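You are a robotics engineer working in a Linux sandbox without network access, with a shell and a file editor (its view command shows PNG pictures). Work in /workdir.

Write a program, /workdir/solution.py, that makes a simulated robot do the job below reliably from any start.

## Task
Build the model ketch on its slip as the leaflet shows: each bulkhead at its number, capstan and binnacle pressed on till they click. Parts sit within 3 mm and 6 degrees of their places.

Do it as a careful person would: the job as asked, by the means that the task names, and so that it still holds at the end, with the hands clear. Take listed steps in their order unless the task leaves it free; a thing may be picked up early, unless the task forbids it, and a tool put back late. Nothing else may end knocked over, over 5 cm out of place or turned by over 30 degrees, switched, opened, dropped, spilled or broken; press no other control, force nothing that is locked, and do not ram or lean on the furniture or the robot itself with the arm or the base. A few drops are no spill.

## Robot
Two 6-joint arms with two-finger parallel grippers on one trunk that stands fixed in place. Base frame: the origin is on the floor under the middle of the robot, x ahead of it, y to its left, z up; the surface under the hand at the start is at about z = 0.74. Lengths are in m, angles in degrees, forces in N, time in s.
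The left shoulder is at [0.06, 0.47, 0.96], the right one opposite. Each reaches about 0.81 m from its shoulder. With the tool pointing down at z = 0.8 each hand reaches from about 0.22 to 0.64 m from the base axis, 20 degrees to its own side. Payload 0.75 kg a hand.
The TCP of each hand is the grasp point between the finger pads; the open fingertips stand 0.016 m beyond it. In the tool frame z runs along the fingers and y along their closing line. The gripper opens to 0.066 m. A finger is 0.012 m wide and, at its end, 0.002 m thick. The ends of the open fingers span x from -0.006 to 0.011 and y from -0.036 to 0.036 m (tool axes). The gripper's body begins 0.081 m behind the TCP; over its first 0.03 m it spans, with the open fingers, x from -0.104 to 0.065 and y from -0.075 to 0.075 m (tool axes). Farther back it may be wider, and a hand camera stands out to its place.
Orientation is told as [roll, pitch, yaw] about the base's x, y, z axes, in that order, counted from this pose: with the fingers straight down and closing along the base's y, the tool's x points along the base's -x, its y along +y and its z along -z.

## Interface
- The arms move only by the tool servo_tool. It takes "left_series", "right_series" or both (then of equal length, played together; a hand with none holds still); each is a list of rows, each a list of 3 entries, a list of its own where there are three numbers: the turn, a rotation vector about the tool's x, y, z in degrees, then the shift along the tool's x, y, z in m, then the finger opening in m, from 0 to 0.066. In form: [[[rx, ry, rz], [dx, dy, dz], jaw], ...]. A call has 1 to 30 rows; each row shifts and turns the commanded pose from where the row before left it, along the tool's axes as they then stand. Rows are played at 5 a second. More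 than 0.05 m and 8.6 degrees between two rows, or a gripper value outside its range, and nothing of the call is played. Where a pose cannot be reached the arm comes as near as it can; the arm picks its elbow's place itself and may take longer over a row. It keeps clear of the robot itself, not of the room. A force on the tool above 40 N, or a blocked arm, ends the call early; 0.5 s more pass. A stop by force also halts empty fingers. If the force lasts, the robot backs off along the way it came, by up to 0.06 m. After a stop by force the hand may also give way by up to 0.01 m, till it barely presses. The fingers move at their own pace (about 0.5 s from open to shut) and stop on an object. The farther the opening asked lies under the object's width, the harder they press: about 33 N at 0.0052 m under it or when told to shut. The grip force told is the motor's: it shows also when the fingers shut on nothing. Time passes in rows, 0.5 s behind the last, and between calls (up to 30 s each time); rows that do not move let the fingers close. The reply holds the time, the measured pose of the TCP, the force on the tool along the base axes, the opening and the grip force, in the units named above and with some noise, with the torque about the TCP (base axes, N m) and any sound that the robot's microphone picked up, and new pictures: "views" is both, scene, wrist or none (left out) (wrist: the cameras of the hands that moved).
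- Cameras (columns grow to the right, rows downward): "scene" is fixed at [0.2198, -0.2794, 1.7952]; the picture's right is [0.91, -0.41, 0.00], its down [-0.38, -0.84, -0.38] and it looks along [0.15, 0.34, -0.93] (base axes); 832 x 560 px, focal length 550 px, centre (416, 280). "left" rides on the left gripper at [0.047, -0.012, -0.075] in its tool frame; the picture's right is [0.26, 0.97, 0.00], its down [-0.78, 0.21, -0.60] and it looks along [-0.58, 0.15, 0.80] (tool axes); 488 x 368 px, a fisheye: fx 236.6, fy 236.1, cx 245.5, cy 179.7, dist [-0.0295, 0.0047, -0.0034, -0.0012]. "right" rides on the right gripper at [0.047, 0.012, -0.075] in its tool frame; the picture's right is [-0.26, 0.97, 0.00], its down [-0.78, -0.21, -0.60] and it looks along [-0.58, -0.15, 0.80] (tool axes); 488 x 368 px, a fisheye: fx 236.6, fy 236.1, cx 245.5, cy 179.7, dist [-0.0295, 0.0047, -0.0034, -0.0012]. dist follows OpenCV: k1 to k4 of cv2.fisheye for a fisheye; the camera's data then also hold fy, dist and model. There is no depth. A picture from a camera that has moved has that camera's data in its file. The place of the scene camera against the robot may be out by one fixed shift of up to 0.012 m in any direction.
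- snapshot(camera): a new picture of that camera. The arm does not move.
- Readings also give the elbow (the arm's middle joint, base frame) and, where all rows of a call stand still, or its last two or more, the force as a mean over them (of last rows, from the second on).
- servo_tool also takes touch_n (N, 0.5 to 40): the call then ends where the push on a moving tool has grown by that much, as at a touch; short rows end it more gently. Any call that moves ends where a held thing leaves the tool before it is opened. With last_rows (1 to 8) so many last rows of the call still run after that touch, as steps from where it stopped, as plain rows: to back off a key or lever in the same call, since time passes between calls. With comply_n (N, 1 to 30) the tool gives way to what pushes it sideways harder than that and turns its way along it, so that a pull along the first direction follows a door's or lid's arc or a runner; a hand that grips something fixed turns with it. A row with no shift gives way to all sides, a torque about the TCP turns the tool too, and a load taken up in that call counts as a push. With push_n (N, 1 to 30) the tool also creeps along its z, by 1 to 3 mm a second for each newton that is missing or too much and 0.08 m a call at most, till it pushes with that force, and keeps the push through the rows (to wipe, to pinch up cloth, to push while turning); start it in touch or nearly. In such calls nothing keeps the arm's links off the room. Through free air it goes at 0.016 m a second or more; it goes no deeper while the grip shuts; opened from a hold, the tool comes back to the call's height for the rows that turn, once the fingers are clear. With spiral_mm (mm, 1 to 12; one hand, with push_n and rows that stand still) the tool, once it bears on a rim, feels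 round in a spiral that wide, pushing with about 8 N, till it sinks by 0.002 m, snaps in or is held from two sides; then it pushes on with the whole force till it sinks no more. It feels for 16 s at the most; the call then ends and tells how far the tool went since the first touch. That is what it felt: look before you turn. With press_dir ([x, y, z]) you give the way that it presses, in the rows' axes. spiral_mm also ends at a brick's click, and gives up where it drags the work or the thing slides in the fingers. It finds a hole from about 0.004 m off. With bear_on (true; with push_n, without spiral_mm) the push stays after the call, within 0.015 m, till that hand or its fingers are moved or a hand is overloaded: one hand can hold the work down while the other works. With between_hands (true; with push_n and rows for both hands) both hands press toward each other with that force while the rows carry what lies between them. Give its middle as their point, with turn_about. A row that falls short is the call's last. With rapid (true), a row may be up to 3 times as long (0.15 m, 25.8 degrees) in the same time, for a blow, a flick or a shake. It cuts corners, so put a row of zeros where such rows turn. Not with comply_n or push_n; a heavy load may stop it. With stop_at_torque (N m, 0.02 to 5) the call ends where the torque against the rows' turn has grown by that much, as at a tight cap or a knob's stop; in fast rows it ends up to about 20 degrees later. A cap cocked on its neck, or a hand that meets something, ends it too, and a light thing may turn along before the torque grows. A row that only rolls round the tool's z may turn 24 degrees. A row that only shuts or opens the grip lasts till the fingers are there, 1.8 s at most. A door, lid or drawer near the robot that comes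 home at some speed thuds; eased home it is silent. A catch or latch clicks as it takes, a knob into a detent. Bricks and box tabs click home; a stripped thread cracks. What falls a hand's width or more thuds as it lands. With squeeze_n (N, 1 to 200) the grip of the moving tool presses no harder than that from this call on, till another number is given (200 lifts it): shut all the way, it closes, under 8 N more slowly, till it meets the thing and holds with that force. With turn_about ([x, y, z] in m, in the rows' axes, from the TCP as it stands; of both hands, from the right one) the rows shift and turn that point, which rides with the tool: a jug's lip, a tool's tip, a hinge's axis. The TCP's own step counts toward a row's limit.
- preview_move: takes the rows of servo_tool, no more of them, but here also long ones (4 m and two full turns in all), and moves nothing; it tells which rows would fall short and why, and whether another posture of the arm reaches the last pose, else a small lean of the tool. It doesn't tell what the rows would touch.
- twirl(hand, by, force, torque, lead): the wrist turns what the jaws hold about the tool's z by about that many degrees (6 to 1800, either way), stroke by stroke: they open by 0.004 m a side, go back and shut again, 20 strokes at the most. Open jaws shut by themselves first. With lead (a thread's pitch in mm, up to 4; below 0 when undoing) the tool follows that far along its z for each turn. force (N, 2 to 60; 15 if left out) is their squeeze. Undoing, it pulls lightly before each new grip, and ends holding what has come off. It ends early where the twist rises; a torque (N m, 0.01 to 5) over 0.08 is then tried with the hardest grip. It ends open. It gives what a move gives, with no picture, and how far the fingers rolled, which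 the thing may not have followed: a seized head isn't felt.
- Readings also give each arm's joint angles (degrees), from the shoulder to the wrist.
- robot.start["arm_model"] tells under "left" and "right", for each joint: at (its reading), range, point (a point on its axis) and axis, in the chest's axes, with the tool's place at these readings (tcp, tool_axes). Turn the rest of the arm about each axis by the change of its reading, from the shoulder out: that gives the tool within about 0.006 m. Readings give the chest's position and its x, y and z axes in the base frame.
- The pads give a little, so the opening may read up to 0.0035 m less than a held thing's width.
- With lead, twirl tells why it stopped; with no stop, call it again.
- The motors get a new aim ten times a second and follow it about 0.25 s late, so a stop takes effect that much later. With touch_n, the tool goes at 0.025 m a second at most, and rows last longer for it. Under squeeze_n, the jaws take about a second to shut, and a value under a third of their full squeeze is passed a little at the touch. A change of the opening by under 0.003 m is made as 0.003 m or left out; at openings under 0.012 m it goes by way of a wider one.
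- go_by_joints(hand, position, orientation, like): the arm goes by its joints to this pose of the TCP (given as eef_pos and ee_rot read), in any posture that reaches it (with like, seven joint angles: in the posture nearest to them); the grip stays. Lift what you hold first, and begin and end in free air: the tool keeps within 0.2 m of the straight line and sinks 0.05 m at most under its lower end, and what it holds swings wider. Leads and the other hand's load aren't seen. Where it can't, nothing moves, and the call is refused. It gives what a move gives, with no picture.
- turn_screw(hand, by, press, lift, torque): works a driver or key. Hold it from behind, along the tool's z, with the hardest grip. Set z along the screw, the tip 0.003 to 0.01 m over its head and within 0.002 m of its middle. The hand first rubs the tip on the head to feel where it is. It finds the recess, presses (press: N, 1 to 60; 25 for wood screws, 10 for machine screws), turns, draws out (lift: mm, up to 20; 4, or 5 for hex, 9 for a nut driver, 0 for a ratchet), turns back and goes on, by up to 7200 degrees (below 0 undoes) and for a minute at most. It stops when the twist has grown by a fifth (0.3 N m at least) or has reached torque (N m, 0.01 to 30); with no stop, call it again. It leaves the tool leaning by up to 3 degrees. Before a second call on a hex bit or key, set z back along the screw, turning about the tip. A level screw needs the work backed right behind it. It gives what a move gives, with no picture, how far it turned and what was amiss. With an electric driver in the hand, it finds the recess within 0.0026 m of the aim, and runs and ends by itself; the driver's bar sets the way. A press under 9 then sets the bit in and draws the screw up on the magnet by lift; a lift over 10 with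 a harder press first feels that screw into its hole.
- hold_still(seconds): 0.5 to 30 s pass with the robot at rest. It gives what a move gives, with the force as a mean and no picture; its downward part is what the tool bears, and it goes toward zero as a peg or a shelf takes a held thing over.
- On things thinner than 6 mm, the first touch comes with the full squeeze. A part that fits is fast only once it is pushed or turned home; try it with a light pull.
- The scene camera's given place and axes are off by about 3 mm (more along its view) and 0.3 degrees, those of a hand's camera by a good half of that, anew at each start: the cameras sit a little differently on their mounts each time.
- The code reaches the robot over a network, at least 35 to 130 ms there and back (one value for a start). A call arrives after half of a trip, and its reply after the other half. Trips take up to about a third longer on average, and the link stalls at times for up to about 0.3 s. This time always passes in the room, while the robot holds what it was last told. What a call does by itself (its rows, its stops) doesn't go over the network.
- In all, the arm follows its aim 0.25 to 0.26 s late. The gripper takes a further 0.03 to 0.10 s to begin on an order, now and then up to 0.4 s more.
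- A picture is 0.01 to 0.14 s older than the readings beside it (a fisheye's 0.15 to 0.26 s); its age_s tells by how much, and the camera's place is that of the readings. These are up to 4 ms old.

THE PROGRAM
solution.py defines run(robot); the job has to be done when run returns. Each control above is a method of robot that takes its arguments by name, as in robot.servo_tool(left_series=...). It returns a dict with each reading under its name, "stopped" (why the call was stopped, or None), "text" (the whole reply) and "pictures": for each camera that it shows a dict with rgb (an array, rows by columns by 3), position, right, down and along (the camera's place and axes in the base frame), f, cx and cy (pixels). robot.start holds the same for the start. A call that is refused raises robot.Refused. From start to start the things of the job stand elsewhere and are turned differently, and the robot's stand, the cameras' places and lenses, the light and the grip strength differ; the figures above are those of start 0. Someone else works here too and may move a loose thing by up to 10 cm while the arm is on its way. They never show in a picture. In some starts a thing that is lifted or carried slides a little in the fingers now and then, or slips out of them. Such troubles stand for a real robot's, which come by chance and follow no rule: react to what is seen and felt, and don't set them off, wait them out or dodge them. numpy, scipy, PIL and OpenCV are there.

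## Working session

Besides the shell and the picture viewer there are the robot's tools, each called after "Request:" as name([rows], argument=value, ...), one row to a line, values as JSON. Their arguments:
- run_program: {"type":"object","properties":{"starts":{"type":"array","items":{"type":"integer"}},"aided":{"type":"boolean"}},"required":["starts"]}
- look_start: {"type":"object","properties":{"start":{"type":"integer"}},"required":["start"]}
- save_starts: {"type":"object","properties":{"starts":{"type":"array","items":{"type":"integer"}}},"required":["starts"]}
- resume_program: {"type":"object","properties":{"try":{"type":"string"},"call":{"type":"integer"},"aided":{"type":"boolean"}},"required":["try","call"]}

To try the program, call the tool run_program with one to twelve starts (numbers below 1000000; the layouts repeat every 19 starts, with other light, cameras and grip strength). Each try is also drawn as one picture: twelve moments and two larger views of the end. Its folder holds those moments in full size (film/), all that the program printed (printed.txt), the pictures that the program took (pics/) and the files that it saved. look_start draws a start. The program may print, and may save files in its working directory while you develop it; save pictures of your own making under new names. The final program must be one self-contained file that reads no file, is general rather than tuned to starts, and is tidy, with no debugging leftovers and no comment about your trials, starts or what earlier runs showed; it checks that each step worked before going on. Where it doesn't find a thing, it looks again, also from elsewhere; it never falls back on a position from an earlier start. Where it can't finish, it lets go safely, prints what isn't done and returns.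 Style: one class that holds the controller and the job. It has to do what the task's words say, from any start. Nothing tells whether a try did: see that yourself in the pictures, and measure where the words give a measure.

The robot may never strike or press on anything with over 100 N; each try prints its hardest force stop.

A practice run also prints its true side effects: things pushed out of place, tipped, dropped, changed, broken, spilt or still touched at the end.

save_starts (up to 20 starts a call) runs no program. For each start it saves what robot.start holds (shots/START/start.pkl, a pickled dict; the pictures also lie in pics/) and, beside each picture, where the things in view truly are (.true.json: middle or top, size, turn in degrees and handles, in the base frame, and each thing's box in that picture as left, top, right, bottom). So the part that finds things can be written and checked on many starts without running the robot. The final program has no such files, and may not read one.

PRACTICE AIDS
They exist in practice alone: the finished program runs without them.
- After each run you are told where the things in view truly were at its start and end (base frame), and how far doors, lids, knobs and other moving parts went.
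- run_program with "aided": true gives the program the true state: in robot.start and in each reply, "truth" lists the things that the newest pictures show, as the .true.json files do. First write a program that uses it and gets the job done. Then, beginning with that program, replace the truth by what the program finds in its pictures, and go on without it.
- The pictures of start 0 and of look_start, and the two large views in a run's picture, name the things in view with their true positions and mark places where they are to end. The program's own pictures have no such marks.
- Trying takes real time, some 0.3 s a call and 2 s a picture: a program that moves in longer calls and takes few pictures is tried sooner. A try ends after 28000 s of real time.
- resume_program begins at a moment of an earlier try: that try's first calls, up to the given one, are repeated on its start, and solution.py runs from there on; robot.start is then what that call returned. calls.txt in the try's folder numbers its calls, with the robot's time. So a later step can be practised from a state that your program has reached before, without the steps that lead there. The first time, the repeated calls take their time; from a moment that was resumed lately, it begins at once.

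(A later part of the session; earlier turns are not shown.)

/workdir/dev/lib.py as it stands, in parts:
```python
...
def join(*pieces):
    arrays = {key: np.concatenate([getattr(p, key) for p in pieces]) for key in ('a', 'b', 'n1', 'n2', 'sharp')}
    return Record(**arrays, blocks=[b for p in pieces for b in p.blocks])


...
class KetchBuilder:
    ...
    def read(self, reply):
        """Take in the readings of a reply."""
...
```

Request:
run_program(starts=[1,9,10,11,12,14,15,16,17], aided=true)

```text
start 1: the program ran to its end; ended at 1362 s after 795 calls; force stops 0; side effects: none; picture: runs/032_start1/film.png
truly, at the start (base frame, m): keel building slip middle [0.515, 0.043, 0.791], turned -96.0 degrees; bulkhead middle [0.424, 0.389, 0.773], turned 0.0 degrees; bulkhead middle [0.556, 0.388, 0.773], turned 0.0 degrees; bulkhead middle [0.336, 0.39, 0.773], turned 0.0 degrees; bulkhead middle [0.6, 0.388, 0.773], turned 0.0 degrees; bulkhead middle [0.468, 0.389, 0.773], turned 0.0 degrees; bulkhead middle [0.38, 0.39, 0.773], turned 0.0 degrees; bulkhead middle [0.512, 0.389, 0.773], turned 0.0 degrees; ship deck middle [0.46, -0.234, 0.76], turned 2.0 degrees; ship cabin middle [0.302, -0.358, 0.761], turned -25.0 degrees; dinghy middle [0.446, -0.352, 0.756], turned 64.0 degrees; short mast middle [0.551, -0.348, 0.816], turned -88.0 degrees; tall mast middle [0.601, -0.346, 0.841], turned -88.0 degrees; capstan middle [0.499, -0.365, 0.761], turned -122.0 degrees; binnacle middle [0.58, -0.397, 0.753], turned -92.0 degrees; ship fittings board middle [0.464, -0.282, 0.755], turned -88.0 degrees
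truly, at the end (base frame, m): keel building slip middle [0.504, 0.051, 0.791], turned -95.0 degrees; bulkhead middle [0.494, -0.065, 0.801], turned -95.0 degrees; bulkhead middle [0.497, -0.024, 0.801], turned 86.0 degrees; bulkhead middle [0.501, 0.018, 0.801], turned -93.0 degrees; bulkhead middle [0.504, 0.06, 0.801], turned 85.0 degrees; bulkhead middle [0.508, 0.102, 0.801], turned 85.0 degrees; bulkhead middle [0.515, 0.186, 0.801], turned -98.0 degrees; ship deck middle [0.504, 0.053, 0.838], turned -95.0 degrees; ship cabin middle [0.507, 0.088, 0.843], turned -95.0 degrees; dinghy middle [0.502, 0.032, 0.851], turned -95.0 degrees; short mast middle [0.51, 0.122, 0.864], turned 40.0 degrees; tall mast middle [0.499, -0.003, 0.889], turned -54.0 degrees; capstan middle [0.495, -0.045, 0.843], turned -178.0 degrees; binnacle middle [0.514, 0.165, 0.846], turned -104.0 degrees; bulkhead board middle [0.47, 0.389, 0.75], turned -91.0 degrees; ship fittings board middle [0.464, -0.281, 0.755], turned -88.0 degrees

start 9: the program ran to its end; ended at 1592 s after 983 calls; force stops 0; side effects: none; picture: runs/032_start9/film.png
truly, at the start (base frame, m): keel building slip middle [0.539, 0.054, 0.791], turned -93.0 degrees; bulkhead middle [0.407, 0.391, 0.773], turned 6.0 degrees; bulkhead middle [0.539, 0.404, 0.773], turned 6.0 degrees; bulkhead middle [0.32, 0.382, 0.773], turned 6.0 degrees; bulkhead middle [0.583, 0.408, 0.773], turned 6.0 degrees; bulkhead middle [0.451, 0.395, 0.773], turned 6.0 degrees; bulkhead middle [0.364, 0.386, 0.773], turned 6.0 degrees; bulkhead middle [0.495, 0.4, 0.773], turned 6.0 degrees; ship deck middle [0.435, -0.244, 0.76], turned 1.0 degrees; ship cabin middle [0.298, -0.373, 0.761], turned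 -18.0 degrees; dinghy middle [0.37, -0.359, 0.756], turned -89.0 degrees; short mast middle [0.523, -0.359, 0.816], turned -89.0 degrees; tall mast middle [0.573, -0.358, 0.841], turned -89.0 degrees; capstan middle [0.421, -0.376, 0.761], turned -89.0 degrees; binnacle middle [0.508, -0.435, 0.749], turned 116.0 degrees; bulkhead board middle [0.451, 0.395, 0.75], turned -84.0 degrees
truly, at the end (base frame, m): keel building slip middle [0.523, 0.06, 0.791], turned -94.0 degrees; bulkhead middle [0.514, -0.056, 0.801], turned -94.0 degrees; bulkhead middle [0.517, -0.014, 0.801], turned 87.0 degrees; bulkhead middle [0.52, 0.028, 0.801], turned -93.0 degrees; bulkhead middle [0.523, 0.069, 0.801], turned 86.0 degrees; bulkhead middle [0.526, 0.111, 0.801], turned 86.0 degrees; bulkhead middle [0.532, 0.195, 0.801], turned 85.0 degrees; ship deck middle [0.523, 0.063, 0.838], turned -94.0 degrees; ship cabin middle [0.526, 0.098, 0.843], turned -94.0 degrees; dinghy middle [0.521, 0.042, 0.851], turned 86.0 degrees; short mast middle [0.528, 0.132, 0.864], turned -49.0 degrees; tall mast middle [0.518, 0.007, 0.889], turned -49.0 degrees; capstan middle [0.516, -0.035, 0.843], turned 66.0 degrees; binnacle middle [0.531, 0.174, 0.846], turned -5.0 degrees; bulkhead board middle [0.455, 0.395, 0.75], turned -84.0 degrees; ship fittings board middle [0.437, -0.292, 0.755], turned -89.0 degrees

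start 10: the program ran to its end; ended at 1332 s after 831 calls; force stops 0; side effects: none; picture: runs/032_start10/film.png
truly, at the start (base frame, m): keel building slip middle [0.539, 0.085, 0.791], turned -81.0 degrees; bulkhead middle [0.489, 0.427, 0.773], turned 2.0 degrees; bulkhead middle [0.621, 0.432, 0.773], turned 2.0 degrees; bulkhead middle [0.401, 0.423, 0.773], turned 2.0 degrees; bulkhead middle [0.665, 0.434, 0.773], turned 2.0 degrees; bulkhead middle [0.533, 0.429, 0.773], turned 2.0 degrees; bulkhead middle [0.445, 0.425, 0.773], turned 2.0 degrees; bulkhead middle [0.577, 0.43, 0.773], turned 2.0 degrees; ship deck middle [0.505, -0.213, 0.76], turned 4.0 degrees; ship cabin middle [0.367, -0.357, 0.761], turned 77.0 degrees; dinghy middle [0.557, -0.359, 0.756], turned 120.0 degrees; short mast middle [0.6, -0.323, 0.816], turned -86.0 degrees; tall mast middle [0.65, -0.319, 0.841], turned -86.0 degrees; capstan middle [0.451, -0.338, 0.761], turned 138.0 degrees; binnacle middle [0.494, -0.342, 0.757], turned -34.0 degrees; ship fittings board middle [0.511, -0.261, 0.755], turned -86.0 degrees
truly, at the end (base frame, m): keel building slip middle [0.538, 0.081, 0.791], turned -92.0 degrees; bulkhead middle [0.534, -0.036, 0.801], turned 88.0 degrees; bulkhead middle [0.536, 0.006, 0.801], turned 89.0 degrees; bulkhead middle [0.537, 0.048, 0.801], turned -91.0 degrees; bulkhead middle [0.539, 0.09, 0.801], turned -92.0 degrees; bulkhead middle [0.54, 0.132, 0.801], turned 88.0 degrees; bulkhead middle [0.542, 0.174, 0.801], turned 88.0 degrees; bulkhead middle [0.543, 0.216, 0.801], turned -92.0 degrees; ship deck middle [0.538, 0.083, 0.838], turned -92.0 degrees; ship cabin middle [0.539, 0.118, 0.843], turned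 -92.0 degrees; dinghy middle [0.538, 0.062, 0.851], turned 88.0 degrees; short mast middle [0.541, 0.153, 0.864], turned 21.0 degrees; tall mast middle [0.536, 0.027, 0.889], turned -47.0 degrees; capstan middle [0.535, -0.015, 0.843], turned 70.0 degrees; binnacle middle [0.542, 0.195, 0.846], turned -152.0 degrees; bulkhead board middle [0.531, 0.427, 0.75], turned -88.0 degrees

start 11: the program ran to its end; ended at 1476 s after 867 calls; force stops 0; side effects: none; picture: runs/032_start11/film.png
truly, at the start (base frame, m): keel building slip middle [0.5, 0.056, 0.791], turned -93.0 degrees; bulkhead middle [0.427, 0.382, 0.773], turned -7.0 degrees; bulkhead middle [0.558, 0.365, 0.773], turned -7.0 degrees; bulkhead middle [0.34, 0.392, 0.773], turned -7.0 degrees; bulkhead middle [0.601, 0.36, 0.773], turned -7.0 degrees; bulkhead middle [0.471, 0.376, 0.773], turned -7.0 degrees; bulkhead middle [0.383, 0.387, 0.773], turned -7.0 degrees; bulkhead middle [0.514, 0.371, 0.773], turned -7.0 degrees; ship deck middle [0.453, -0.242, 0.76], turned 0.0 degrees; ship cabin middle [0.282, -0.411, 0.758], turned -145.0 degrees; dinghy middle [0.432, -0.333, 0.756], turned -5.0 degrees; short mast middle [0.54, -0.358, 0.816], turned -90.0 degrees; tall mast middle [0.59, -0.358, 0.841], turned -90.0 degrees; capstan middle [0.491, -0.43, 0.751], turned 169.0 degrees; binnacle middle [0.542, -0.431, 0.749], turned -86.0 degrees; ship fittings board middle [0.455, -0.29, 0.755], turned -90.0 degrees
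truly, at the end (base frame, m): keel building slip middle [0.499, 0.039, 0.791], turned -90.0 degrees; bulkhead middle [0.5, -0.078, 0.801], turned -90.0 degrees; bulkhead middle [0.5, -0.036, 0.801], turned 94.0 degrees; bulkhead middle [0.5, 0.006, 0.801], turned -86.0 degrees; bulkhead middle [0.499, 0.048, 0.801], turned 91.0 degrees; bulkhead middle [0.499, 0.09, 0.801], turned 90.0 degrees; bulkhead middle [0.499, 0.132, 0.801], turned 90.0 degrees; bulkhead middle [0.498, 0.174, 0.801], turned -90.0 degrees; ship deck middle [0.499, 0.041, 0.838], turned -90.0 degrees; ship cabin middle [0.499, 0.075, 0.843], turned 91.0 degrees; dinghy middle [0.499, 0.019, 0.851], turned 90.0 degrees; short mast middle [0.499, 0.111, 0.864], turned -72.0 degrees; tall mast middle [0.5, -0.015, 0.889], turned -45.0 degrees; capstan middle [0.5, -0.057, 0.843], turned 38.0 degrees; binnacle middle [0.499, 0.153, 0.846], turned 0.0 degrees; bulkhead board middle [0.469, 0.377, 0.75], turned -97.0 degrees

start 12: the program ran to its end; ended at 1481 s after 921 calls; force stops 0; side effects: none; picture: runs/032_start12/film.png
truly, at the start (base frame, m): keel building slip middle [0.495, 0.036, 0.791], turned -99.0 degrees; bulkhead middle [0.423, 0.377, 0.773], turned -4.0 degrees; bulkhead middle [0.555, 0.367, 0.773], turned -4.0 degrees; bulkhead middle [0.335, 0.384, 0.773], turned -4.0 degrees; bulkhead middle [0.599, 0.364, 0.773], turned -4.0 degrees; bulkhead middle [0.467, 0.374, 0.773], turned -4.0 degrees; bulkhead middle [0.379, 0.381, 0.773], turned -4.0 degrees; bulkhead middle [0.511, 0.371, 0.773], turned -4.0 degrees; ship deck middle [0.453, -0.242, 0.76], turned 0.0 degrees; ship cabin middle [0.322, -0.408, 0.759], turned -22.0 degrees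; dinghy middle [0.387, -0.356, 0.756], turned -90.0 degrees; short mast middle [0.54, -0.358, 0.816], turned -90.0 degrees; tall mast middle [0.59, -0.358, 0.841], turned -90.0 degrees; capstan middle [0.487, -0.325, 0.761], turned -109.0 degrees; binnacle middle [0.559, -0.393, 0.757], turned 64.0 degrees; bulkhead board middle [0.467, 0.374, 0.75], turned -94.0 degrees
truly, at the end (base frame, m): keel building slip middle [0.481, 0.059, 0.791], turned -101.0 degrees; bulkhead middle [0.459, -0.056, 0.801], turned -101.0 degrees; bulkhead middle [0.467, -0.015, 0.801], turned 79.0 degrees; bulkhead middle [0.475, 0.027, 0.801], turned -99.0 degrees; bulkhead middle [0.483, 0.068, 0.801], turned 79.0 degrees; bulkhead middle [0.508, 0.191, 0.801], turned -101.0 degrees; ship deck middle [0.482, 0.061, 0.838], turned -101.0 degrees; ship cabin middle [0.488, 0.095, 0.843], turned -101.0 degrees; dinghy middle [0.478, 0.04, 0.851], turned 79.0 degrees; short mast middle [0.495, 0.129, 0.864], turned -86.0 degrees; tall mast middle [0.471, 0.006, 0.889], turned 61.0 degrees; capstan middle [0.463, -0.035, 0.843], turned -61.0 degrees; binnacle middle [0.503, 0.171, 0.846], turned -172.0 degrees; bulkhead board middle [0.465, 0.374, 0.75], turned -94.0 degrees; ship fittings board middle [0.454, -0.29, 0.755], turned -90.0 degrees

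start 14: the program ran to its end; ended at 1538 s after 944 calls; force stops 0; side effects: none; picture: runs/032_start14/film.png
truly, at the start (base frame, m): keel building slip middle [0.483, 0.048, 0.791], turned -67.0 degrees; bulkhead middle [0.427, 0.362, 0.773], turned 0.0 degrees; bulkhead middle [0.559, 0.361, 0.773], turned 0.0 degrees; bulkhead middle [0.339, 0.363, 0.773], turned 0.0 degrees; bulkhead middle [0.603, 0.361, 0.773], turned 0.0 degrees; bulkhead middle [0.471, 0.362, 0.773], turned 0.0 degrees; bulkhead middle [0.383, 0.363, 0.773], turned 0.0 degrees; bulkhead middle [0.515, 0.361, 0.773], turned 0.0 degrees; ship deck middle [0.453, -0.242, 0.76], turned 0.0 degrees; ship cabin middle [0.277, -0.38, 0.758], turned -157.0 degrees; dinghy middle [0.387, -0.356, 0.756], turned -90.0 degrees; short mast middle [0.54, -0.358, 0.816], turned -90.0 degrees; tall mast middle [0.59, -0.358, 0.841], turned -90.0 degrees; capstan middle [0.332, -0.431, 0.751], turned -14.0 degrees; binnacle middle [0.455, -0.324, 0.757], turned -179.0 degrees; bulkhead board middle [0.471, 0.362, 0.75], turned -90.0 degrees
truly, at the end (base frame, m): keel building slip middle [0.473, 0.056, 0.791], turned -72.0 degrees; bulkhead middle [0.509, -0.056, 0.801], turned -73.0 degrees; bulkhead middle [0.496, -0.016, 0.801], turned 110.0 degrees; bulkhead middle [0.483, 0.024, 0.801], turned -70.0 degrees; bulkhead middle [0.471, 0.064, 0.801], turned 109.0 degrees; bulkhead middle [0.458, 0.104, 0.801], turned 108.0 degrees; bulkhead middle [0.445, 0.144, 0.801], turned -72.0 degrees; bulkhead middle [0.433, 0.184, 0.801], turned -72.0 degrees; ship deck middle [0.473, 0.058, 0.838], turned -72.0 degrees; ship cabin middle [0.462, 0.091, 0.843], turned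 108.0 degrees; dinghy middle [0.479, 0.038, 0.851], turned 108.0 degrees; short mast middle [0.452, 0.124, 0.864], turned -55.0 degrees; tall mast middle [0.49, 0.004, 0.889], turned -33.0 degrees; capstan middle [0.502, -0.036, 0.843], turned -87.0 degrees; binnacle middle [0.439, 0.164, 0.846], turned -93.0 degrees; bulkhead board middle [0.473, 0.362, 0.75], turned -90.0 degrees

start 15: the program ran to its end; ended at 1361 s after 783 calls; force stops 0; side effects: none; picture: runs/032_start15/film.png
truly, at the start (base frame, m): keel building slip middle [0.455, 0.081, 0.791], turned -94.0 degrees; bulkhead middle [0.358, 0.438, 0.773], turned -7.0 degrees; bulkhead middle [0.489, 0.421, 0.773], turned -7.0 degrees; bulkhead middle [0.271, 0.449, 0.773], turned -7.0 degrees; bulkhead middle [0.533, 0.416, 0.773], turned -7.0 degrees; bulkhead middle [0.402, 0.432, 0.773], turned -7.0 degrees; bulkhead middle [0.315, 0.444, 0.773], turned -7.0 degrees; bulkhead middle [0.445, 0.427, 0.773], turned -7.0 degrees; ship deck middle [0.403, -0.192, 0.76], turned 0.0 degrees; ship cabin middle [0.27, -0.364, 0.758], turned -147.0 degrees; dinghy middle [0.439, -0.321, 0.756], turned 166.0 degrees; short mast middle [0.49, -0.308, 0.816], turned -90.0 degrees; tall mast middle [0.54, -0.308, 0.841], turned -90.0 degrees; capstan middle [0.374, -0.322, 0.761], turned -63.0 degrees; binnacle middle [0.538, -0.341, 0.757], turned 179.0 degrees; ship fittings board middle [0.405, -0.24, 0.755], turned -90.0 degrees
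truly, at the end (base frame, m): keel building slip middle [0.445, 0.078, 0.791], turned -95.0 degrees; bulkhead middle [0.435, -0.038, 0.801], turned 85.0 degrees; bulkhead middle [0.439, 0.004, 0.801], turned 85.0 degrees; bulkhead middle [0.442, 0.045, 0.801], turned 85.0 degrees; bulkhead middle [0.446, 0.087, 0.801], turned -95.0 degrees; bulkhead middle [0.456, 0.213, 0.801], turned 86.0 degrees; ship deck middle [0.445, 0.08, 0.838], turned -95.0 degrees; ship cabin middle [0.448, 0.115, 0.843], turned 85.0 degrees; dinghy middle [0.443, 0.059, 0.851], turned -94.0 degrees; short mast middle [0.451, 0.15, 0.864], turned 18.0 degrees; tall mast middle [0.44, 0.024, 0.889], turned -77.0 degrees; capstan middle [0.437, -0.017, 0.843], turned 15.0 degrees; binnacle middle [0.454, 0.192, 0.846], turned 12.0 degrees; bulkhead board middle [0.407, 0.432, 0.75], turned -97.0 degrees; ship fittings board middle [0.405, -0.24, 0.755], turned -90.0 degrees; hut roof middle [0.518, -0.645, 0.772], turned -90.0 degrees

start 16: the program ran to its end; ended at 1382 s after 807 calls; force stops 0; side effects: none; picture: runs/032_start16/film.png
truly, at the start (base frame, m): keel building slip middle [0.52, 0.086, 0.791], turned -100.0 degrees; bulkhead middle [0.458, 0.439, 0.773], turned -5.0 degrees; bulkhead middle [0.59, 0.427, 0.773], turned -5.0 degrees; bulkhead middle [0.37, 0.446, 0.773], turned -5.0 degrees; bulkhead middle [0.634, 0.424, 0.773], turned -5.0 degrees; bulkhead middle [0.502, 0.435, 0.773], turned -5.0 degrees; bulkhead middle [0.414, 0.442, 0.773], turned -5.0 degrees; bulkhead middle [0.546, 0.431, 0.773], turned -5.0 degrees; ship deck middle [0.503, -0.192, 0.76], turned 0.0 degrees; ship cabin middle [0.373, -0.336, 0.761],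 turned 22.0 degrees; dinghy middle [0.55, -0.345, 0.756], turned -171.0 degrees; short mast middle [0.59, -0.308, 0.816], turned -90.0 degrees; tall mast middle [0.64, -0.308, 0.841], turned -90.0 degrees; capstan middle [0.44, -0.38, 0.751], turned 174.0 degrees; binnacle middle [0.463, -0.295, 0.757], turned -157.0 degrees; ship fittings board middle [0.505, -0.24, 0.755], turned -90.0 degrees
truly, at the end (base frame, m): keel building slip middle [0.518, 0.092, 0.791], turned -98.0 degrees; bulkhead middle [0.503, -0.025, 0.801], turned 82.0 degrees; bulkhead middle [0.508, 0.017, 0.801], turned -96.0 degrees; bulkhead middle [0.514, 0.059, 0.801], turned 85.0 degrees; bulkhead middle [0.519, 0.1, 0.801], turned 82.0 degrees; bulkhead middle [0.536, 0.225, 0.801], turned 82.0 degrees; ship deck middle [0.518, 0.093, 0.838], turned -98.0 degrees; ship cabin middle [0.523, 0.128, 0.843], turned -98.0 degrees; dinghy middle [0.516, 0.072, 0.851], turned -97.0 degrees; short mast middle [0.528, 0.163, 0.864], turned -81.0 degrees; tall mast middle [0.511, 0.038, 0.889], turned 35.0 degrees; capstan middle [0.505, -0.003, 0.843], turned -179.0 degrees; binnacle middle [0.533, 0.205, 0.846], turned -157.0 degrees; bulkhead board middle [0.504, 0.435, 0.75], turned -95.0 degrees

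start 17: the program ran to its end; ended at 1389 s after 850 calls; force stops 0; side effects: none; picture: runs/032_start17/film.png
truly, at the start (base frame, m): keel building slip middle [0.483, 0.041, 0.791], turned -83.0 degrees; bulkhead middle [0.429, 0.401, 0.773], turned 4.0 degrees; bulkhead middle [0.56, 0.41, 0.773], turned 4.0 degrees; bulkhead middle [0.341, 0.395, 0.773], turned 4.0 degrees; bulkhead middle [0.604, 0.413, 0.773], turned 4.0 degrees; bulkhead middle [0.473, 0.404, 0.773], turned 4.0 degrees; bulkhead middle [0.385, 0.398, 0.773], turned 4.0 degrees; bulkhead middle [0.516, 0.407, 0.773], turned 4.0 degrees; ship deck middle [0.453, -0.242, 0.76], turned 0.0 degrees; ship cabin middle [0.3, -0.337, 0.761], turned 16.0 degrees; dinghy middle [0.375, -0.396, 0.756], turned 29.0 degrees; short mast middle [0.54, -0.358, 0.816], turned -90.0 degrees; tall mast middle [0.59, -0.358, 0.841], turned -90.0 degrees; capstan middle [0.438, -0.327, 0.761], turned -34.0 degrees; binnacle middle [0.521, -0.43, 0.749], turned -115.0 degrees; bulkhead board middle [0.473, 0.404, 0.75], turned -86.0 degrees
truly, at the end (base frame, m): keel building slip middle [0.49, 0.034, 0.791], turned -84.0 degrees; bulkhead middle [0.503, -0.082, 0.801], turned -84.0 degrees; bulkhead middle [0.498, -0.04, 0.801], turned 96.0 degrees; bulkhead middle [0.494, 0.001, 0.801], turned -84.0 degrees; bulkhead middle [0.489, 0.043, 0.801], turned 96.0 degrees; bulkhead middle [0.485, 0.085, 0.801], turned 96.0 degrees; bulkhead middle [0.475, 0.168, 0.801], turned -84.0 degrees; ship deck middle [0.49, 0.036, 0.838], turned -84.0 degrees; ship cabin middle [0.486, 0.071, 0.843], turned -84.0 degrees; dinghy middle [0.492, 0.016, 0.851], turned -84.0 degrees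; short mast middle [0.482, 0.106, 0.864], turned 51.0 degrees; tall mast middle [0.496, -0.019, 0.889], turned -69.0 degrees; capstan middle [0.501, -0.061, 0.843], turned -111.0 degrees; binnacle middle [0.478, 0.147, 0.846], turned -149.0 degrees; bulkhead board middle [0.473, 0.404, 0.75], turned -86.0 degrees; ship fittings board middle [0.455, -0.29, 0.755], turned -90.0 degrees
```

```bash
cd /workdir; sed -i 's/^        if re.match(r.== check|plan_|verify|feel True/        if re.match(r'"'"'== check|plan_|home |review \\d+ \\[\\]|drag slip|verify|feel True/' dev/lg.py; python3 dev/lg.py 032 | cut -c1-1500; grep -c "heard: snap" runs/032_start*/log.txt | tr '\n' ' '
cat > dev/c40.py <<'E'
import sys,re,glob
for run in sys.argv[1:]:
  for d in sorted(glob.glob(f'runs/{run}_start*')):
    L=open(d+'/steps.txt').read().split('\n'); cur=None
    for l in L:
        m=re.match(r'\[(\d+)\] press_on (.*)',l)
        if m: cur=[d[5:],m[1],m[2]]; seq=[]; continue
        if cur:
            m=re.search(r'press \[(.*?)\] .* lag (\S+) F \[(.*?)\] w (\S+)',l)
            if m: seq.append('(%s)/%s/%s'%(','.join(m[1].split()),m[2],m[3].split(', ')[2]))
            if 'snap' in l: seq.append('SNAP')
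            if 'withdraw' in l: print(*cur,' '.join(seq)); cur=None
E
python3 dev/c40.py 032
```

```text
== 1 S44 B1+60 B2+51 B3+47 B4+52 B5+47 B6+47 B7+46 DECK+57 [493]press_on CAPST+62 [524]hand_over [566]press_on BINNA+72 CABIN+39 DINGH+41(1.4mm 0.4d) SHORT+45 TALL +48 [795]UNDONE [] [795]calls 795 pictures 134 sim 1362 real 1996 cpu 226
== 10 S40 B1+66 B2+52 B3+59 [217]drag rack B4+64 B5+48 B6+48 B7+48 DECK+64 CAPST+40 [539]hand_over BINNA+51 CABIN+53 DINGH+49 SHORT+49 TALL +51 [787]drag rack [831]UNDONE [] [831]calls 831 pictures 139 sim 1332 real 1857 cpu 188
== 11 S70 B1+61 B2+50 B3+49 B4+52 B5+50 B6+50 B7+48 DECK+72 [545]press_on CAPST+64 [577]hand_over BINNA+54 CABIN+42 DINGH+45 [743]FF [1.6 3.5 34.1] q3 67 SHORT+80 TALL +44 [867]UNDONE [] [867]calls 867 pictures 153 sim 1476 real 2066 cpu 220
== 12 S52 B1+59 B2+52 B3+48 B4+47 B5+50 B6+47 B7+47 [454]FF [1. 2.4 14.8] q3 57 DECK+81 [541]press_on CAPST+79(1.6mm 0.4d) [571]hand_over [612]press_on BINNA+67(1.5mm 0.1d) CABIN+45 [708]FF [1.3 3.2 5.2] q3 69 [732]FF [1. 2.8 5. ] q3 71 [735]TROUBLE ('the dinghy did not go in') DINGH+106 SHORT+56 TALL +47 [921]UNDONE [] [921]calls 921 pictures 161 sim 1481 real 2121 cpu 209
== 14 S45 B1+61 B2+51 B3+47 B4+53 B5+52 B6+49 B7+60 [478]FF [1.8 2.7 14.6] q3 55 [501]FF [1.8 2. 14.8] q3 56 [504]TROUBLE ('the deck did not go in') DECK+121 [590]press_on CAPST+69 [610]TROUBLE ('the binnacle is not where it was') [616]examine binnacle (0.460 -0.315 0.742 y95 t0) [621]found binnacle (0.463 -0.305 0.757 y-11 t90) [7.1 2.7 0.4] 4s [653]FF [-0. 2. 11.4] q3 56 [679]press_on BINNA+91 CABIN+53 DINGH+42 SHORT+55 TALL +48 [944]UNDONE [] [944]calls 944 pictures 159 sim 1538 real 2094 cpu 219
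== 15 S42 B1+60 B2+55 B3+52 B4+50 B5+54 B6+53 B7+54 DECK+61 CAPST+40 [533]hand_over BINNA+54 CABIN+41 DINGH+40 SHORT+45 TALL +48 [783]UNDONE [] [783]calls 783 pictures 129 sim 1361 real 1879 cpu 184
== 16 S42 B1+60 B2+46 B3+53 B4+47 B5+50 B6+47 B7+48 DECK+66 [464]TROUBLE ('the capstan is not where it was') [468]examine capstan (0.490 -0.427 0.771 y40 t0) [473]found capstan (0.477 -0.430 0.752 y-101 t89) [-2.8 3.5 1.1] 3s [528]press_on CAPST+87 [557]hand_over BINNA+53 CABIN+43 DINGH+39 SHORT+44 TALL +45 [807]UNDONE [] [807]calls 807 pictures 138 sim 1382 real 1868 cpu 198
== 17 S43 B1+71 B2+64 B3+48 B4+52 B5+50 B6+50 B7+49 DECK+55 [524]press_on CAPST+62 [553]hand_over BINNA+54 CABIN+49 DINGH+39 SHORT+40 [758]FF [0.3 -0.1 33.4] q3 97 [778]FF [2.5 0.1 33.3] q3 96 [781]TROUBLE ('the tall mast did not go in') TALL +88 [850]UNDONE [] [850]calls 850 pictures 147 sim 1389 real 2041 cpu 235
== 9 S44 B1+60 B2+51 B3+50 B4+62 B5+78 B6+51 [455]FF [4. -1.1 21.1] q3 94 [458]TROUBLE ('the b7 did not go in') [487]FF [4.8 -1.4 19.8] q3 101 [500]set_aside left [500]put_down [519]examine b7 (0.530 0.237 0.719 y91 t0) [523]found b7 (0.522 0.238 0.738 y93 t1) [-5.3 -2.3 -1.7] 6s [558]FF [1.3 -0.9 25.2] q3 103 B7+198 DECK+59 CAPST+38 [702]hand_over BINNA+58 CABIN+40 DINGH+40 SHORT+40 [911]press_on TALL +67(1.4mm 0.4d) [983]UNDONE [] [983]calls 983 pictures 168 sim 1592 real 2290 cpu 227
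runs/032_start1/log.txt:2 runs/032_start10/log.txt:2 runs/032_start11/log.txt:2 runs/032_start12/log.txt:2 runs/032_start14/log.txt:2 runs/032_start15/log.txt:2 runs/032_start16/log.txt:2 runs/032_start17/log.txt:2 runs/032_start9/log.txt:2 032_start1 493 capstan (-0.1,-0.,-0.)/14.1/19.6 (-0.,-0.,0.)/17.9/20.6 SNAP (-0.5,-0.9,-1.)/20.7/20.5
032_start1 566 binnacle (-0.,-0.,-0.1)/11.3/23.1 (-0.,0.1,0.)/14.3/24.1 SNAP (-0.6,0.8,-1.)/16.2/29.0
032_start11 545 capstan (-0.1,0.1,-0.3)/11.1/14.9 (-0.2,1.,-0.5)/14.8/18.7 SNAP (0.2,-0.5,-0.9)/18.2/20.8
032_start12 541 capstan (-0.,-0.2,0.)/12.5/17.4 (0.1,-0.2,0.)/16.3/18.4 (0.1,-0.4,-0.2)/19.9/19.6 SNAP (-0.9,-1.,-0.6)/23.3/21.8
032_start12 612 binnacle SNAP (-0.5,1.1,-1.)/9.1/18.5
032_start14 590 capstan (0.1,0.2,-0.1)/12.1/17.2 SNAP (-0.4,-0.8,-0.9)/15.1/21.0
032_start14 679 binnacle (0.,0.1,0.)/13.0/21.2 SNAP (-0.7,0.9,-1.)/14.9/27.2
032_start16 528 capstan (-0.,0.1,-0.)/15.0/15.5 SNAP (-0.1,0.7,-1.)/19.1/21.4
032_start17 524 capstan (0.1,-0.1,0.)/13.6/21.6 (0.2,-0.1,0.)/17.6/22.8 SNAP (-0.3,-0.9,-0.9)/20.8/26.7
032_start9 911 tall mast (-0.6,1.2,-0.4)/14.1/18.4 (-1.,2.3,-0.6)/18.9/19.7 (-1.1,2.6,-0.6)/23.9/19.9 (-1.2,2.6,-0.7)/28.8/21.9
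```

```bash
cd /workdir && f(){ awk -F'[][]' -v a=$2 -v b=$3 '$2>=a && $2<=b' runs/$1/steps.txt | grep -v "see .* \(board\)\|plan_fit\|see_held" | cut -c1-110 | sed 's/  */ /g; s/bulkhead /b/; s/ w [0-9.]*$//'; }; f 032_start9 440 500
```

```text
[441] see right slip 0.69/278 ok 0.4mm 0.0deg
[441] see left slip 0.72/291 ok 0.5mm 0.1deg
[441] see right b7 0.81/111 ok 0.4mm 0.3deg
[441] see left b7 0.82/152 ok 0.0mm 0.2deg
[442] step [-2.1 1.6 50.5] [ 0.5 0.7 -0. ] lag -1.1 F [-7.0, 4.0, 2.5]
[443] step [-1.3 0.7 49.2] [0.4 0.7 0.1] lag -2.2 F [-10.3, 6.4, 1.9]
[444] step [-0.4 0.4 44.9] [0.5 0.8 0.1] lag -1.6 F [-9.1, 5.1, 2.1]
[445] step [ 0.4 -0.4 42.1] [0.4 0.8 0.1] lag 0.6 F [-5.7, 3.2, 5.7]
[446] step [ 2. -1.7 37.8] [0.2 0.4 0.1] lag 1.6 F [-0.8, -0.4, 6.5]
[447] step [ 1.9 -1.7 34.2] [-0. 0.3 -0. ] lag 3.1 F [1.2, -2.2, 8.8]
[448] step [ 1.9 -1.5 31.2] [-0.2 0. -0. ] lag 3.8 F [1.0, -2.2, 7.3]
[449] step [ 2.3 -0.9 27.9] [-0.2 -0.2 0.1] lag 3.1 F [3.0, -2.9, 5.7]
[450] step [ 0.1 0.4 24.2] [-0.1 0. 0.1] lag 1.7 F [5.9, -3.9, 9.5]
[451] step [ 0.2 0.4 24.1] [-0.1 0. 0.1] lag 4.1 F [0.4, -0.2, 9.8]
[452] step [ 1. -0. 23.8] [-0.3 -0.1 0.1] lag 6.4 F [2.6, -0.4, 11.4]
[455] step [ 4. -1.1 21.1] [-0.5 -0.8 0.1] lag 6.7 F [10.4, -6.2, 12.8]
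[455] feel False 14 [ 4. -1.1 21.1] q3 94
[458] see right slip 0.70/297 ok 1.2mm 0.2deg
[458] see left slip 0.73/271 ok 0.3mm 0.0deg
[458] see right b7 0.75/101 ok 5.6mm 6.2deg
[458] see left b7 0.81/158 ok 0.3mm 0.8deg
[458] TROUBLE RuntimeError('the b7 did not go in')
[458] recover
[458] fit left b7 (0.000 0.000 0.000 y0 t0)
[458] travel left (0.423 0.215 0.911 y163 t6)
[459] travel right arr
[463] see right slip 0.81/391 ok 1.1mm 0.2deg
[463] see left slip 0.75/235 ok 0.1mm 0.0deg
[463] see right b7 0.70/150 ok 0.4mm 1.1deg
[463] see left b7 0.77/156 ok 0.1mm 0.1deg
[463] close_in left b7 (0.400 0.223 0.776 y-108 t0) 0.05
[465] step [-1. 1.6 68.8] [ 0.5 0. -0. ] lag 0.4 F [-2.8, 1.5, 3.2]
[466] step [-1.3 -0.2 64.9] [ 0.5 0.1 -0.1] lag -0.1 F [-3.6, 1.6, 3.6]
[467] step [ 0. -1.4 61.8] [ 0.5 -0.1 -0.1] lag 0.4 F [-0.5, -0.3, 3.8]
[468] step [ 0.2 -1.2 59.6] [ 0.3 -0.2 -0.1] lag 1.8 F [1.5, -2.8, 4.9]
[469] step [ 0.9 -0.9 57.6] [ 0.3 -0.2 -0.1] lag 2.3 F [1.5, -1.8, 4.6]
[470] step [-0.4 -0.1 55.2] [ 0.3 -0.1 -0.1] lag 2.3 F [0.4, -2.2, 4.8]
[471] step [ 0.2 0.3 53. ] [ 0.3 -0.2 -0.1] lag 1.9 F [1.7, -1.8, 4.6]
[473] see right slip 0.78/313 ok 0.3mm 0.0deg
[473] see left slip 0.73/256 ok 0.3mm 0.1deg
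[473] see right b7 0.78/155 ok 0.2mm 0.1deg
[473] see left b7 0.75/161 ok 0.1mm 0.2deg
[474] step [ 0.3 0.5 50.4] [ 0.3 -0.3 -0. ] lag 1.2 F [2.1, -2.0, 5.9]
[475] step [ 0.9 0. 46.3] [ 0.3 -0.2 -0.1] lag 2.1 F [1.1, -1.7, 4.3]
[476] step [ 0.4 0.6 41.2] [ 0.2 -0.4 -0.1] lag 2.1 F [3.0, -0.9, 5.5]
[477] step [ 0.5 0.5 36.5] [ 0.2 -0.4 -0.2] lag 2.3 F [2.8, -2.1, 5.2]
[478] step [ 0.4 0.6 31.8] [ 0.2 -0.5 -0.1] lag 2.7 F [3.9, -1.3, 5.4]
[479] step [ 0.5 0.7 30.2] [ 0.2 -0.5 -0.1] lag 2.3 F [0.8, 0.1, 4.8]
[480] step [ 0.4 0.4 28.2] [ 0.2 -0.5 0. ] lag 2.7 F [3.1, 0.0, 6.3]
[481] step [-1. 0.5 24.6] [ 0.3 -0.3 0.1] lag 1.5 F [2.2, -1.2, 4.8]
[482] step [-1.2 0.5 24.1] [ 0.3 -0.3 0.1] lag 3.5 F [0.8, 0.9, 9.2]
[483] step [-0.4 -0. 23.6] [ 0.2 -0.5 -0. ] lag 5.6 F [-2.1, 2.3, 11.1]
[485] step [ 2.7 -1. 21.4] [ 0.1 -1. -0. ] lag 6.2 F [5.0, -0.5, 12.4]
[487] step [ 4.8 -1.4 19.8] [-0. -1.3 0.1] lag 6.3 F [10.0, -3.8, 12.7]
[487] feel False 14 [ 4.8 -1.4 19.8] q3 101
[490] see right slip 0.78/324 ok 0.1mm 0.0deg
[490] see left slip 0.72/223 ok 0.4mm 0.1deg
[490] see right b7 0.40/143 BAD 4.8mm 3.4deg
[490] see left b7 0.80/143 ok 5.1mm 7.2deg
[490] close_in left b7 (0.400 0.222 0.776 y-108 t0) 0.05
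[492] step [-1.3 0.6 68.8] [ 0.3 -0.3 -0.3] lag 0.5 F [0.4, -1.0, 4.0]
[493] step [-0.6 -0.7 64.6] [ 0.3 -0.2 -0.2] lag -0.2 F [-0.3, -0.7, 3.8]
[494] step [ 1.3 -1.1 61.9] [ 0.1 -0.3 -0. ] lag 0.6 F [1.3, -1.9, 4.5]
[495] step [-0.2 -0.3 58.5] [ 0.2 -0.2 -0. ] lag 0.7 F [2.1, -2.6, 5.1]
[496] step [ 0.3 -0.5 56.4] [ 0.1 -0.3 -0. ] lag 1.1 F [0.9, -1.6, 4.9]
[497] step [ 0.7 -0.7 54.8] [ 0.1 -0.3 -0. ] lag 2.0 F [0.8, -2.3, 5.7]
[498] step [-0.4 0.7 52.1] [ 0.2 -0.2 -0. ] lag 0.5 F [1.4, -1.6, 4.2]
[500] see right slip 0.79/366 ok 0.2mm 0.0deg
[500] see left slip 0.69/210 ok 0.4mm 0.1deg
[500] see right b7 0.77/146 ok 2.6mm 2.7deg
[500] see left b7 0.66/148 ok 0.2mm 0.4deg
[500] plan_relay left b7 (-0.000 0.022 0.048 y-89 t17) 0.01 arr -> [(0.519 0.240 0.741 y-90 t2) 25.19]
[500] plan_detour left b7 (-0.000 0.022 0.048 y-89 t17) 0.01 -> None 1.1s
[500] set_aside left
[500] plan_relay left b7 (-0.000 0.022 0.048 y-89 t17) 0.01 arr -> [(0.519 0.240 0.741 y-90 t2) 25.19]
[500] put_down left b7 (0.519 0.240 0.741 y-90 t2)
[500] travel left (0.542 0.240 0.828 y-180 t15)
```

```bash
cd /workdir && f(){ echo "-- $1"; awk -F'[][]' -v a=$2 -v b=$3 '$2>=a && $2<=b' runs/$1/steps.txt | grep -v "see .* \(board\)\|plan_fit\|see_held" | cut -c1-110 | sed -E 's/  */ /g; s/bulkhead /b/; s/ w [0-9.]*$//; s/\] \[[^]]*\] lag/] L/; s/step //'; }; f 032_start14 464 501; f 032_start12 697 732;  f 032_start17 750 778
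```

```text
-- 032_start14
[464] [-0.5 0.3 18.5] L -2.1 F [-6.0, -13.3, 0.5]
[466] see left slip 0.67/79 ok 0.3mm 0.0deg
[466] see right slip 0.85/24 ok 0.2mm 0.1deg
[466] see left deck 0.86/158 ok 0.4mm 0.1deg
[466] see right deck 0.77/263 ok 0.3mm 0.2deg
[467] [-0.2 1.3 18.8] L -0.5 F [-1.4, -3.3, 1.9]
[468] [-0.1 1.9 18.7] L 1.0 F [-0.2, -0.1, 2.6]
[469] [-0.1 2.3 17.7] L 1.6 F [-0.1, 2.4, 3.5]
[470] [ 0.1 2.5 17.4] L 1.5 F [1.1, 2.5, 3.0]
[471] [ 1.2 2. 16.5] L 0.8 F [0.4, 0.8, 3.4]
[472] [ 1.2 1.9 16.3] L 0.8 F [-0.9, 0.2, 3.2]
[473] [ 1.4 2.1 15.9] L 0.6 F [-0.4, 2.2, 4.2]
[474] [ 1.4 1.8 14.8] L 2.0 F [4.7, 15.1, 12.6]
[475] [ 1.4 1.9 14.8] L 4.5 F [5.1, 13.5, 14.0]
[476] [ 1.6 1.9 14.8] L 6.9 F [3.4, 12.7, 16.5]
[478] feel False 12 [ 1.8 2.7 14.6] q3 55
[481] see left slip 0.68/96 ok 0.8mm 0.0deg
[481] see right slip 0.82/23 ok 0.4mm 0.2deg
[481] see left deck 0.88/187 ok 0.9mm 0.7deg
[481] see right deck 0.76/257 ok 0.5mm 0.2deg
[481] close_in right deck (0.314 0.052 0.826 y-100 t0) 0.02
[483] [-0.8 0.2 36.1] L 1.8 F [1.0, 3.3, 3.7]
[484] [ 0.1 -0.2 32.7] L 1.9 F [1.1, 2.8, 4.0]
[485] [ 0.9 -0.2 28.6] L 1.3 F [1.5, 2.6, 4.2]
[486] [ 0. -0.7 24.9] L 1.1 F [1.1, 3.0, 3.6]
[487] [ 0.1 -1.3 20.5] L -0.7 F [-2.6, -7.3, 1.8]
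[488] [-0.6 -1.3 19.1] L -1.0 F [-4.6, -12.4, 0.4]
[490] see left slip 0.66/76 ok 0.1mm 0.0deg
[490] see right slip 0.88/25 ok 0.2mm 0.0deg
[490] see left deck 0.85/158 ok 0.1mm 0.1deg
[490] see right deck 0.75/260 ok 0.0mm 0.1deg
[491] [-1.1 -1.4 16.1] L -1.8 F [-5.9, -16.9, 0.2]
[492] [-0.6 0.5 16.2] L -1.7 F [-7.0, -18.9, -1.3]
[493] [-0.6 0.7 16.2] L -1.5 F [-5.4, -11.6, 0.4]
[494] [-0.5 0.8 16.1] L -1.4 F [-3.5, -9.3, 1.0]
[495] [-0.4 0.8 16. ] L -1.3 F [-4.2, -9.6, 2.2]
[496] [ 1.1 1. 15.1] L 0.3 F [-2.4, -5.9, 1.9]
[497] [ 1.4 1.7 15.2] L 2.8 F [1.3, 7.7, 8.1]
[498] [ 1.6 1.7 15. ] L 5.1 F [0.2, 3.3, 10.4]
[499] [ 1.6 1.7 15. ] L 7.6 F [0.8, 6.0, 12.6]
[501] feel False 11 [ 1.8 2. 14.8] q3 56
-- 032_start12
[697] see left slip 0.64/97 ok 0.6mm 0.1deg
[697] see left deck 0.64/169 ok 0.3mm 0.0deg
[697] see right slip 0.00/0 BAD 0.0mm 0.0deg
[697] see right deck 0.74/149 ok 0.2mm 0.1deg
[697] see left dinghy 0.71/29 ok 0.1mm 0.3deg
[697] see right dinghy 0.72/109 ok 0.1mm 0.2deg
[698] [-0.1 0.5 8.9] L -3.6 F [-7.7, -14.7, 0.7]
[699] [0.9 2.1 9.3] L -1.9 F [-3.1, -4.4, 2.6]
[700] [1.2 2.7 9.1] L -0.4 F [-0.8, -1.1, 2.9]
[701] [1.5 3.1 8.7] L 0.6 F [1.7, 2.6, 4.5]
[702] [1.2 2.3 6.6] L -0.4 F [2.1, 4.7, 3.7]
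[703] [1.5 2.2 5.9] L -0.9 F [2.6, 2.8, 7.5]
[704] [1.7 2.5 5.8] L 1.5 F [3.6, 6.3, 11.6]
[705] [2. 2.8 5.6] L 3.8 F [5.7, 9.5, 12.9]
[706] [2.1 2.9 5.5] L 6.1 F [7.1, 10.4, 14.1]
[708] feel False 11 [1.3 3.2 5.2] q3 69
[711] see left slip 0.66/86 ok 0.5mm 0.1deg
[711] see left deck 0.68/172 ok 0.7mm 0.1deg
[711] see right slip 0.00/0 BAD 0.0mm 0.0deg
[711] see right deck 0.71/156 ok 0.4mm 0.1deg
[711] see left dinghy 0.91/28 ok 0.3mm 0.5deg
[711] see right dinghy 0.79/110 ok 0.3mm 0.3deg
[711] close_in right dinghy (0.325 0.026 0.844 y-97 t0) 0.01
[713] [-0.7 -2.2 23.4] L -1.3 F [-1.2, -1.5, 3.2]
[714] [-0.9 -2.1 17.1] L -4.0 F [-6.0, -10.9, 0.7]
[715] [-0.3 -1.7 13.8] L -3.7 F [-6.6, -11.9, 0.2]
[716] [-0.2 -0.2 10.2] L -4.8 F [-7.8, -14.8, -0.2]
[718] see left slip 0.66/84 ok 0.4mm 0.1deg
[718] see left deck 0.71/165 ok 0.1mm 0.0deg
[718] see right slip 0.00/0 BAD 0.0mm 0.0deg
[718] see right deck 0.73/151 ok 0.4mm 0.1deg
[718] see left dinghy 0.74/27 ok 0.5mm 0.3deg
[718] see right dinghy 0.75/110 ok 0.2mm 0.4deg
[719] [0.2 1. 9.1] L -3.3 F [-3.9, -8.8, 1.7]
[720] [0.6 1.6 8.2] L -2.7 F [-3.4, -6.4, 2.0]
[721] [0.6 1.6 8.1] L -2.6 F [-3.2, -5.8, 1.9]
[722] [0.5 1.7 8. ] L -2.5 F [-3.8, -6.5, 2.0]
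[723] [0.5 1.8 7.9] L -2.4 F [-2.8, -5.6, 2.5]
[724] [0.6 2. 7.9] L -2.3 F [-0.6, -1.0, 3.1]
[725] [0.8 2.4 7.7] L -2.3 F [-0.8, -2.1, 2.6]
[726] [1. 3. 6.9] L -0.6 F [2.3, 3.6, 5.0]
[727] [1.2 2.8 5.6] L 0.6 F [5.0, 8.9, 12.0]
[728] [1.3 3.1 5.7] L 3.1 F [4.7, 8.6, 14.2]
[729] [1.5 3.3 5.4] L 5.3 F [4.0, 8.3, 14.7]
[730] [1.6 3.6 5.1] L 7.4 F [5.5, 9.8, 15.0]
[732] feel False 14 [1. 2.8 5. ] q3 71
-- 032_start17
[750] [-0.1 0.2 37.4] L -0.1 F [2.6, 2.5, 4.2]
[752] see left slip 0.62/110 ok 0.3mm 0.1deg
[752] see left deck 0.69/124 ok 0.2mm 0.1deg
[752] see right slip 0.00/0 BAD 0.0mm 0.0deg
[752] see right deck 0.52/67 ok 0.2mm 0.0deg
[752] see left tall mast 0.82/88 ok 0.6mm 0.1deg
[752] see right tall mast 0.76/100 ok 0.6mm 0.1deg
[753] [-0.3 -0.1 34.6] L -0.6 F [2.1, 2.7, 4.2]
[754] [-0.3 0.9 34.6] L 1.8 F [0.8, 0.9, 6.9]
[755] [-0.2 1.5 34.6] L 4.3 F [2.7, 1.9, 7.5]
[756] [-0.3 2.4 34.6] L 6.8 F [4.4, 2.8, 9.3]
[758] feel False 6 [ 0.3 -0.1 33.4] q3 97
[761] see left slip 0.62/134 ok 0.1mm 0.0deg
[761] see left deck 0.70/127 ok 0.2mm 0.1deg
[761] see right slip 0.00/0 BAD 0.0mm 0.0deg
[761] see right deck 0.60/70 ok 0.2mm 0.0deg
[761] see left tall mast 0.84/91 ok 0.6mm 0.4deg
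[761] see right tall mast 0.79/99 ok 0.5mm 0.3deg
[761] close_in right tall mast (0.297 0.029 0.797 y-75 t0) 0.04
[763] [ 1. 0. 52.1] L -0.0 F [4.5, 2.4, 5.1]
[764] [ 1. 0.6 49.1] L 0.5 F [3.8, 1.7, 4.1]
[765] [ 0.1 0. 45. ] L -0.1 F [4.2, 2.6, 4.4]
[766] [ 0.6 0.2 42.1] L 0.5 F [3.2, 2.2, 3.3]
[767] [-0.6 0.3 39.6] L 0.5 F [3.4, 1.7, 4.1]
[768] [-1. 0. 37.7] L 0.7 F [2.0, 2.2, 4.3]
[770] see left slip 0.63/113 ok 0.1mm 0.1deg
[770] see left deck 0.68/125 ok 0.1mm 0.0deg
[770] see right slip 0.00/0 BAD 0.0mm 0.0deg
[770] see right deck 0.52/68 ok 0.3mm 0.2deg
[770] see left tall mast 0.85/89 ok 0.5mm 0.1deg
[770] see right tall mast 0.76/97 ok 0.3mm 0.1deg
[771] [-1.8 0.2 34.8] L 0.4 F [-0.4, -0.3, 4.1]
[772] [-1.8 0.4 34.9] L 0.6 F [-3.2, -2.4, 4.2]
[773] [-0.6 -0.2 34.9] L 0.8 F [-6.7, -3.5, 4.3]
[774] [ 0.2 0. 34.8] L 3.2 F [-4.6, -2.8, 5.8]
[775] [ 1. 0.7 34.6] L 5.6 F [-1.0, -0.6, 7.6]
[777] [ 1.8 2.4 34.4] L 7.9 F [4.2, 2.5, 10.2]
[778] feel False 8 [ 2.5 0.1 33.3] q3 96
```

```bash
cd /workdir && for f in runs/0[12]*_start*/steps.txt runs/03*_start*/steps.txt; do grep -n "REPLY.*held thing left" $f | while IFS=: read n rest; do echo "$f $(echo $rest | cut -c1-60) | $(head -$n $f | grep -E '\] (take|fit|close_in|travel|hand_over|put_down)' | tail -3 | cut -c1-32 | tr '\n' ';')"; done; done | sed 's#runs/##; s#/steps.txt##; s/REPLY servo_tool stopped in//'; grep -h "REPLY" runs/03*/log.txt | sed 's/^\[[0-9]*\] //' | cut -c1-90 | sort | uniq -c; python3 - <<'E'
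import re,glob
# big in-hand jumps on the first look after a lift
for f in sorted(glob.glob('/workdir/runs/03*_start*/steps.txt')):
    L=open(f).read().split('\n'); first=False; out=[]
    for i,l in enumerate(L):
        if '] take ' in l: first=True
        if '] see_held' in l and first:
            first=False
            for x in L[i+1:i+3]:
                m=re.search(r'see \w+ (.*) (\S+)/(\d+) (\w+) (\S+)mm (\S+)deg',x)
                if m and (float(m[5])>3.5 or float(m[6])>4.5 or m[4]=='BAD' and int(m[3])>20): out.append(f'{m[1]} {m[2]} {m[5]}mm {m[6]}d')
    if out: print(f[14:-10],out)
E
```

```text
025_start14 [469]  row 1 (right hand): the he | [453] travel right (0.315 0.023 ;[455] travel left arr;[458] close_in right dinghy (0.3;
027_start4 [245]  row 25 (right hand): the h | [233] travel right (0.384 -0.349;[244] fit right dinghy (0.000 0.;[244] travel right (0.329 0.012 ;
031_start1 [720]  row 4 (right hand): the he | [687] close_in right cabin (0.32;[710] take right dinghy 1 11;[710] travel right (0.450 -0.348;
031_start3 [675]  row 4 (right hand): the he | [640] close_in right cabin (0.29;[664] take right dinghy 1 14;[664] travel right (0.391 -0.332;
031_start3 [696]  row 4 (right hand): the he | [684] travel right arr;[686] take right dinghy 1 11;[686] travel right (0.390 -0.336;
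031_start6 [664]  row 3 (right hand): the he | [651] travel right arr;[653] take right dinghy 0 11;[653] travel right (0.386 -0.398;
031_start6 [685]  row 4 (right hand): the he | [672] travel right arr;[675] take right dinghy 0 8;[675] travel right (0.387 -0.393;
     41 REPLY servo_tool None ['heard: snap']
      1 REPLY servo_tool stopped in row 3 (right hand): the held thing left the tool; the commande
      4 REPLY servo_tool stopped in row 4 (right hand): the held thing left the tool; the commande
030_start5 ['deck 0.84 8.0mm 1.9d', 'deck 0.59 4.3mm 0.9d']
031_start0 ['bulkhead 3 0.81 5.3mm 3.2d']
031_start4 ['bulkhead 7 0.65 3.6mm 4.8d']
031_start5 ['bulkhead 2 0.11 2.3mm 1.2d', 'bulkhead 2 0.30 3.3mm 3.2d']
032_start1 ['deck 0.90 4.5mm 0.4d']
032_start10 ['bulkhead 7 0.78 3.8mm 4.4d']
032_start12 ['bulkhead 3 0.69 6.4mm 7.4d', 'bulkhead 5 0.65 12.5mm 13.8d', 'deck 0.88 4.7mm 3.0d', 'capstan 0.26 0.3mm 0.0d']
032_start17 ['cabin 0.84 1.9mm 4.9d']
```

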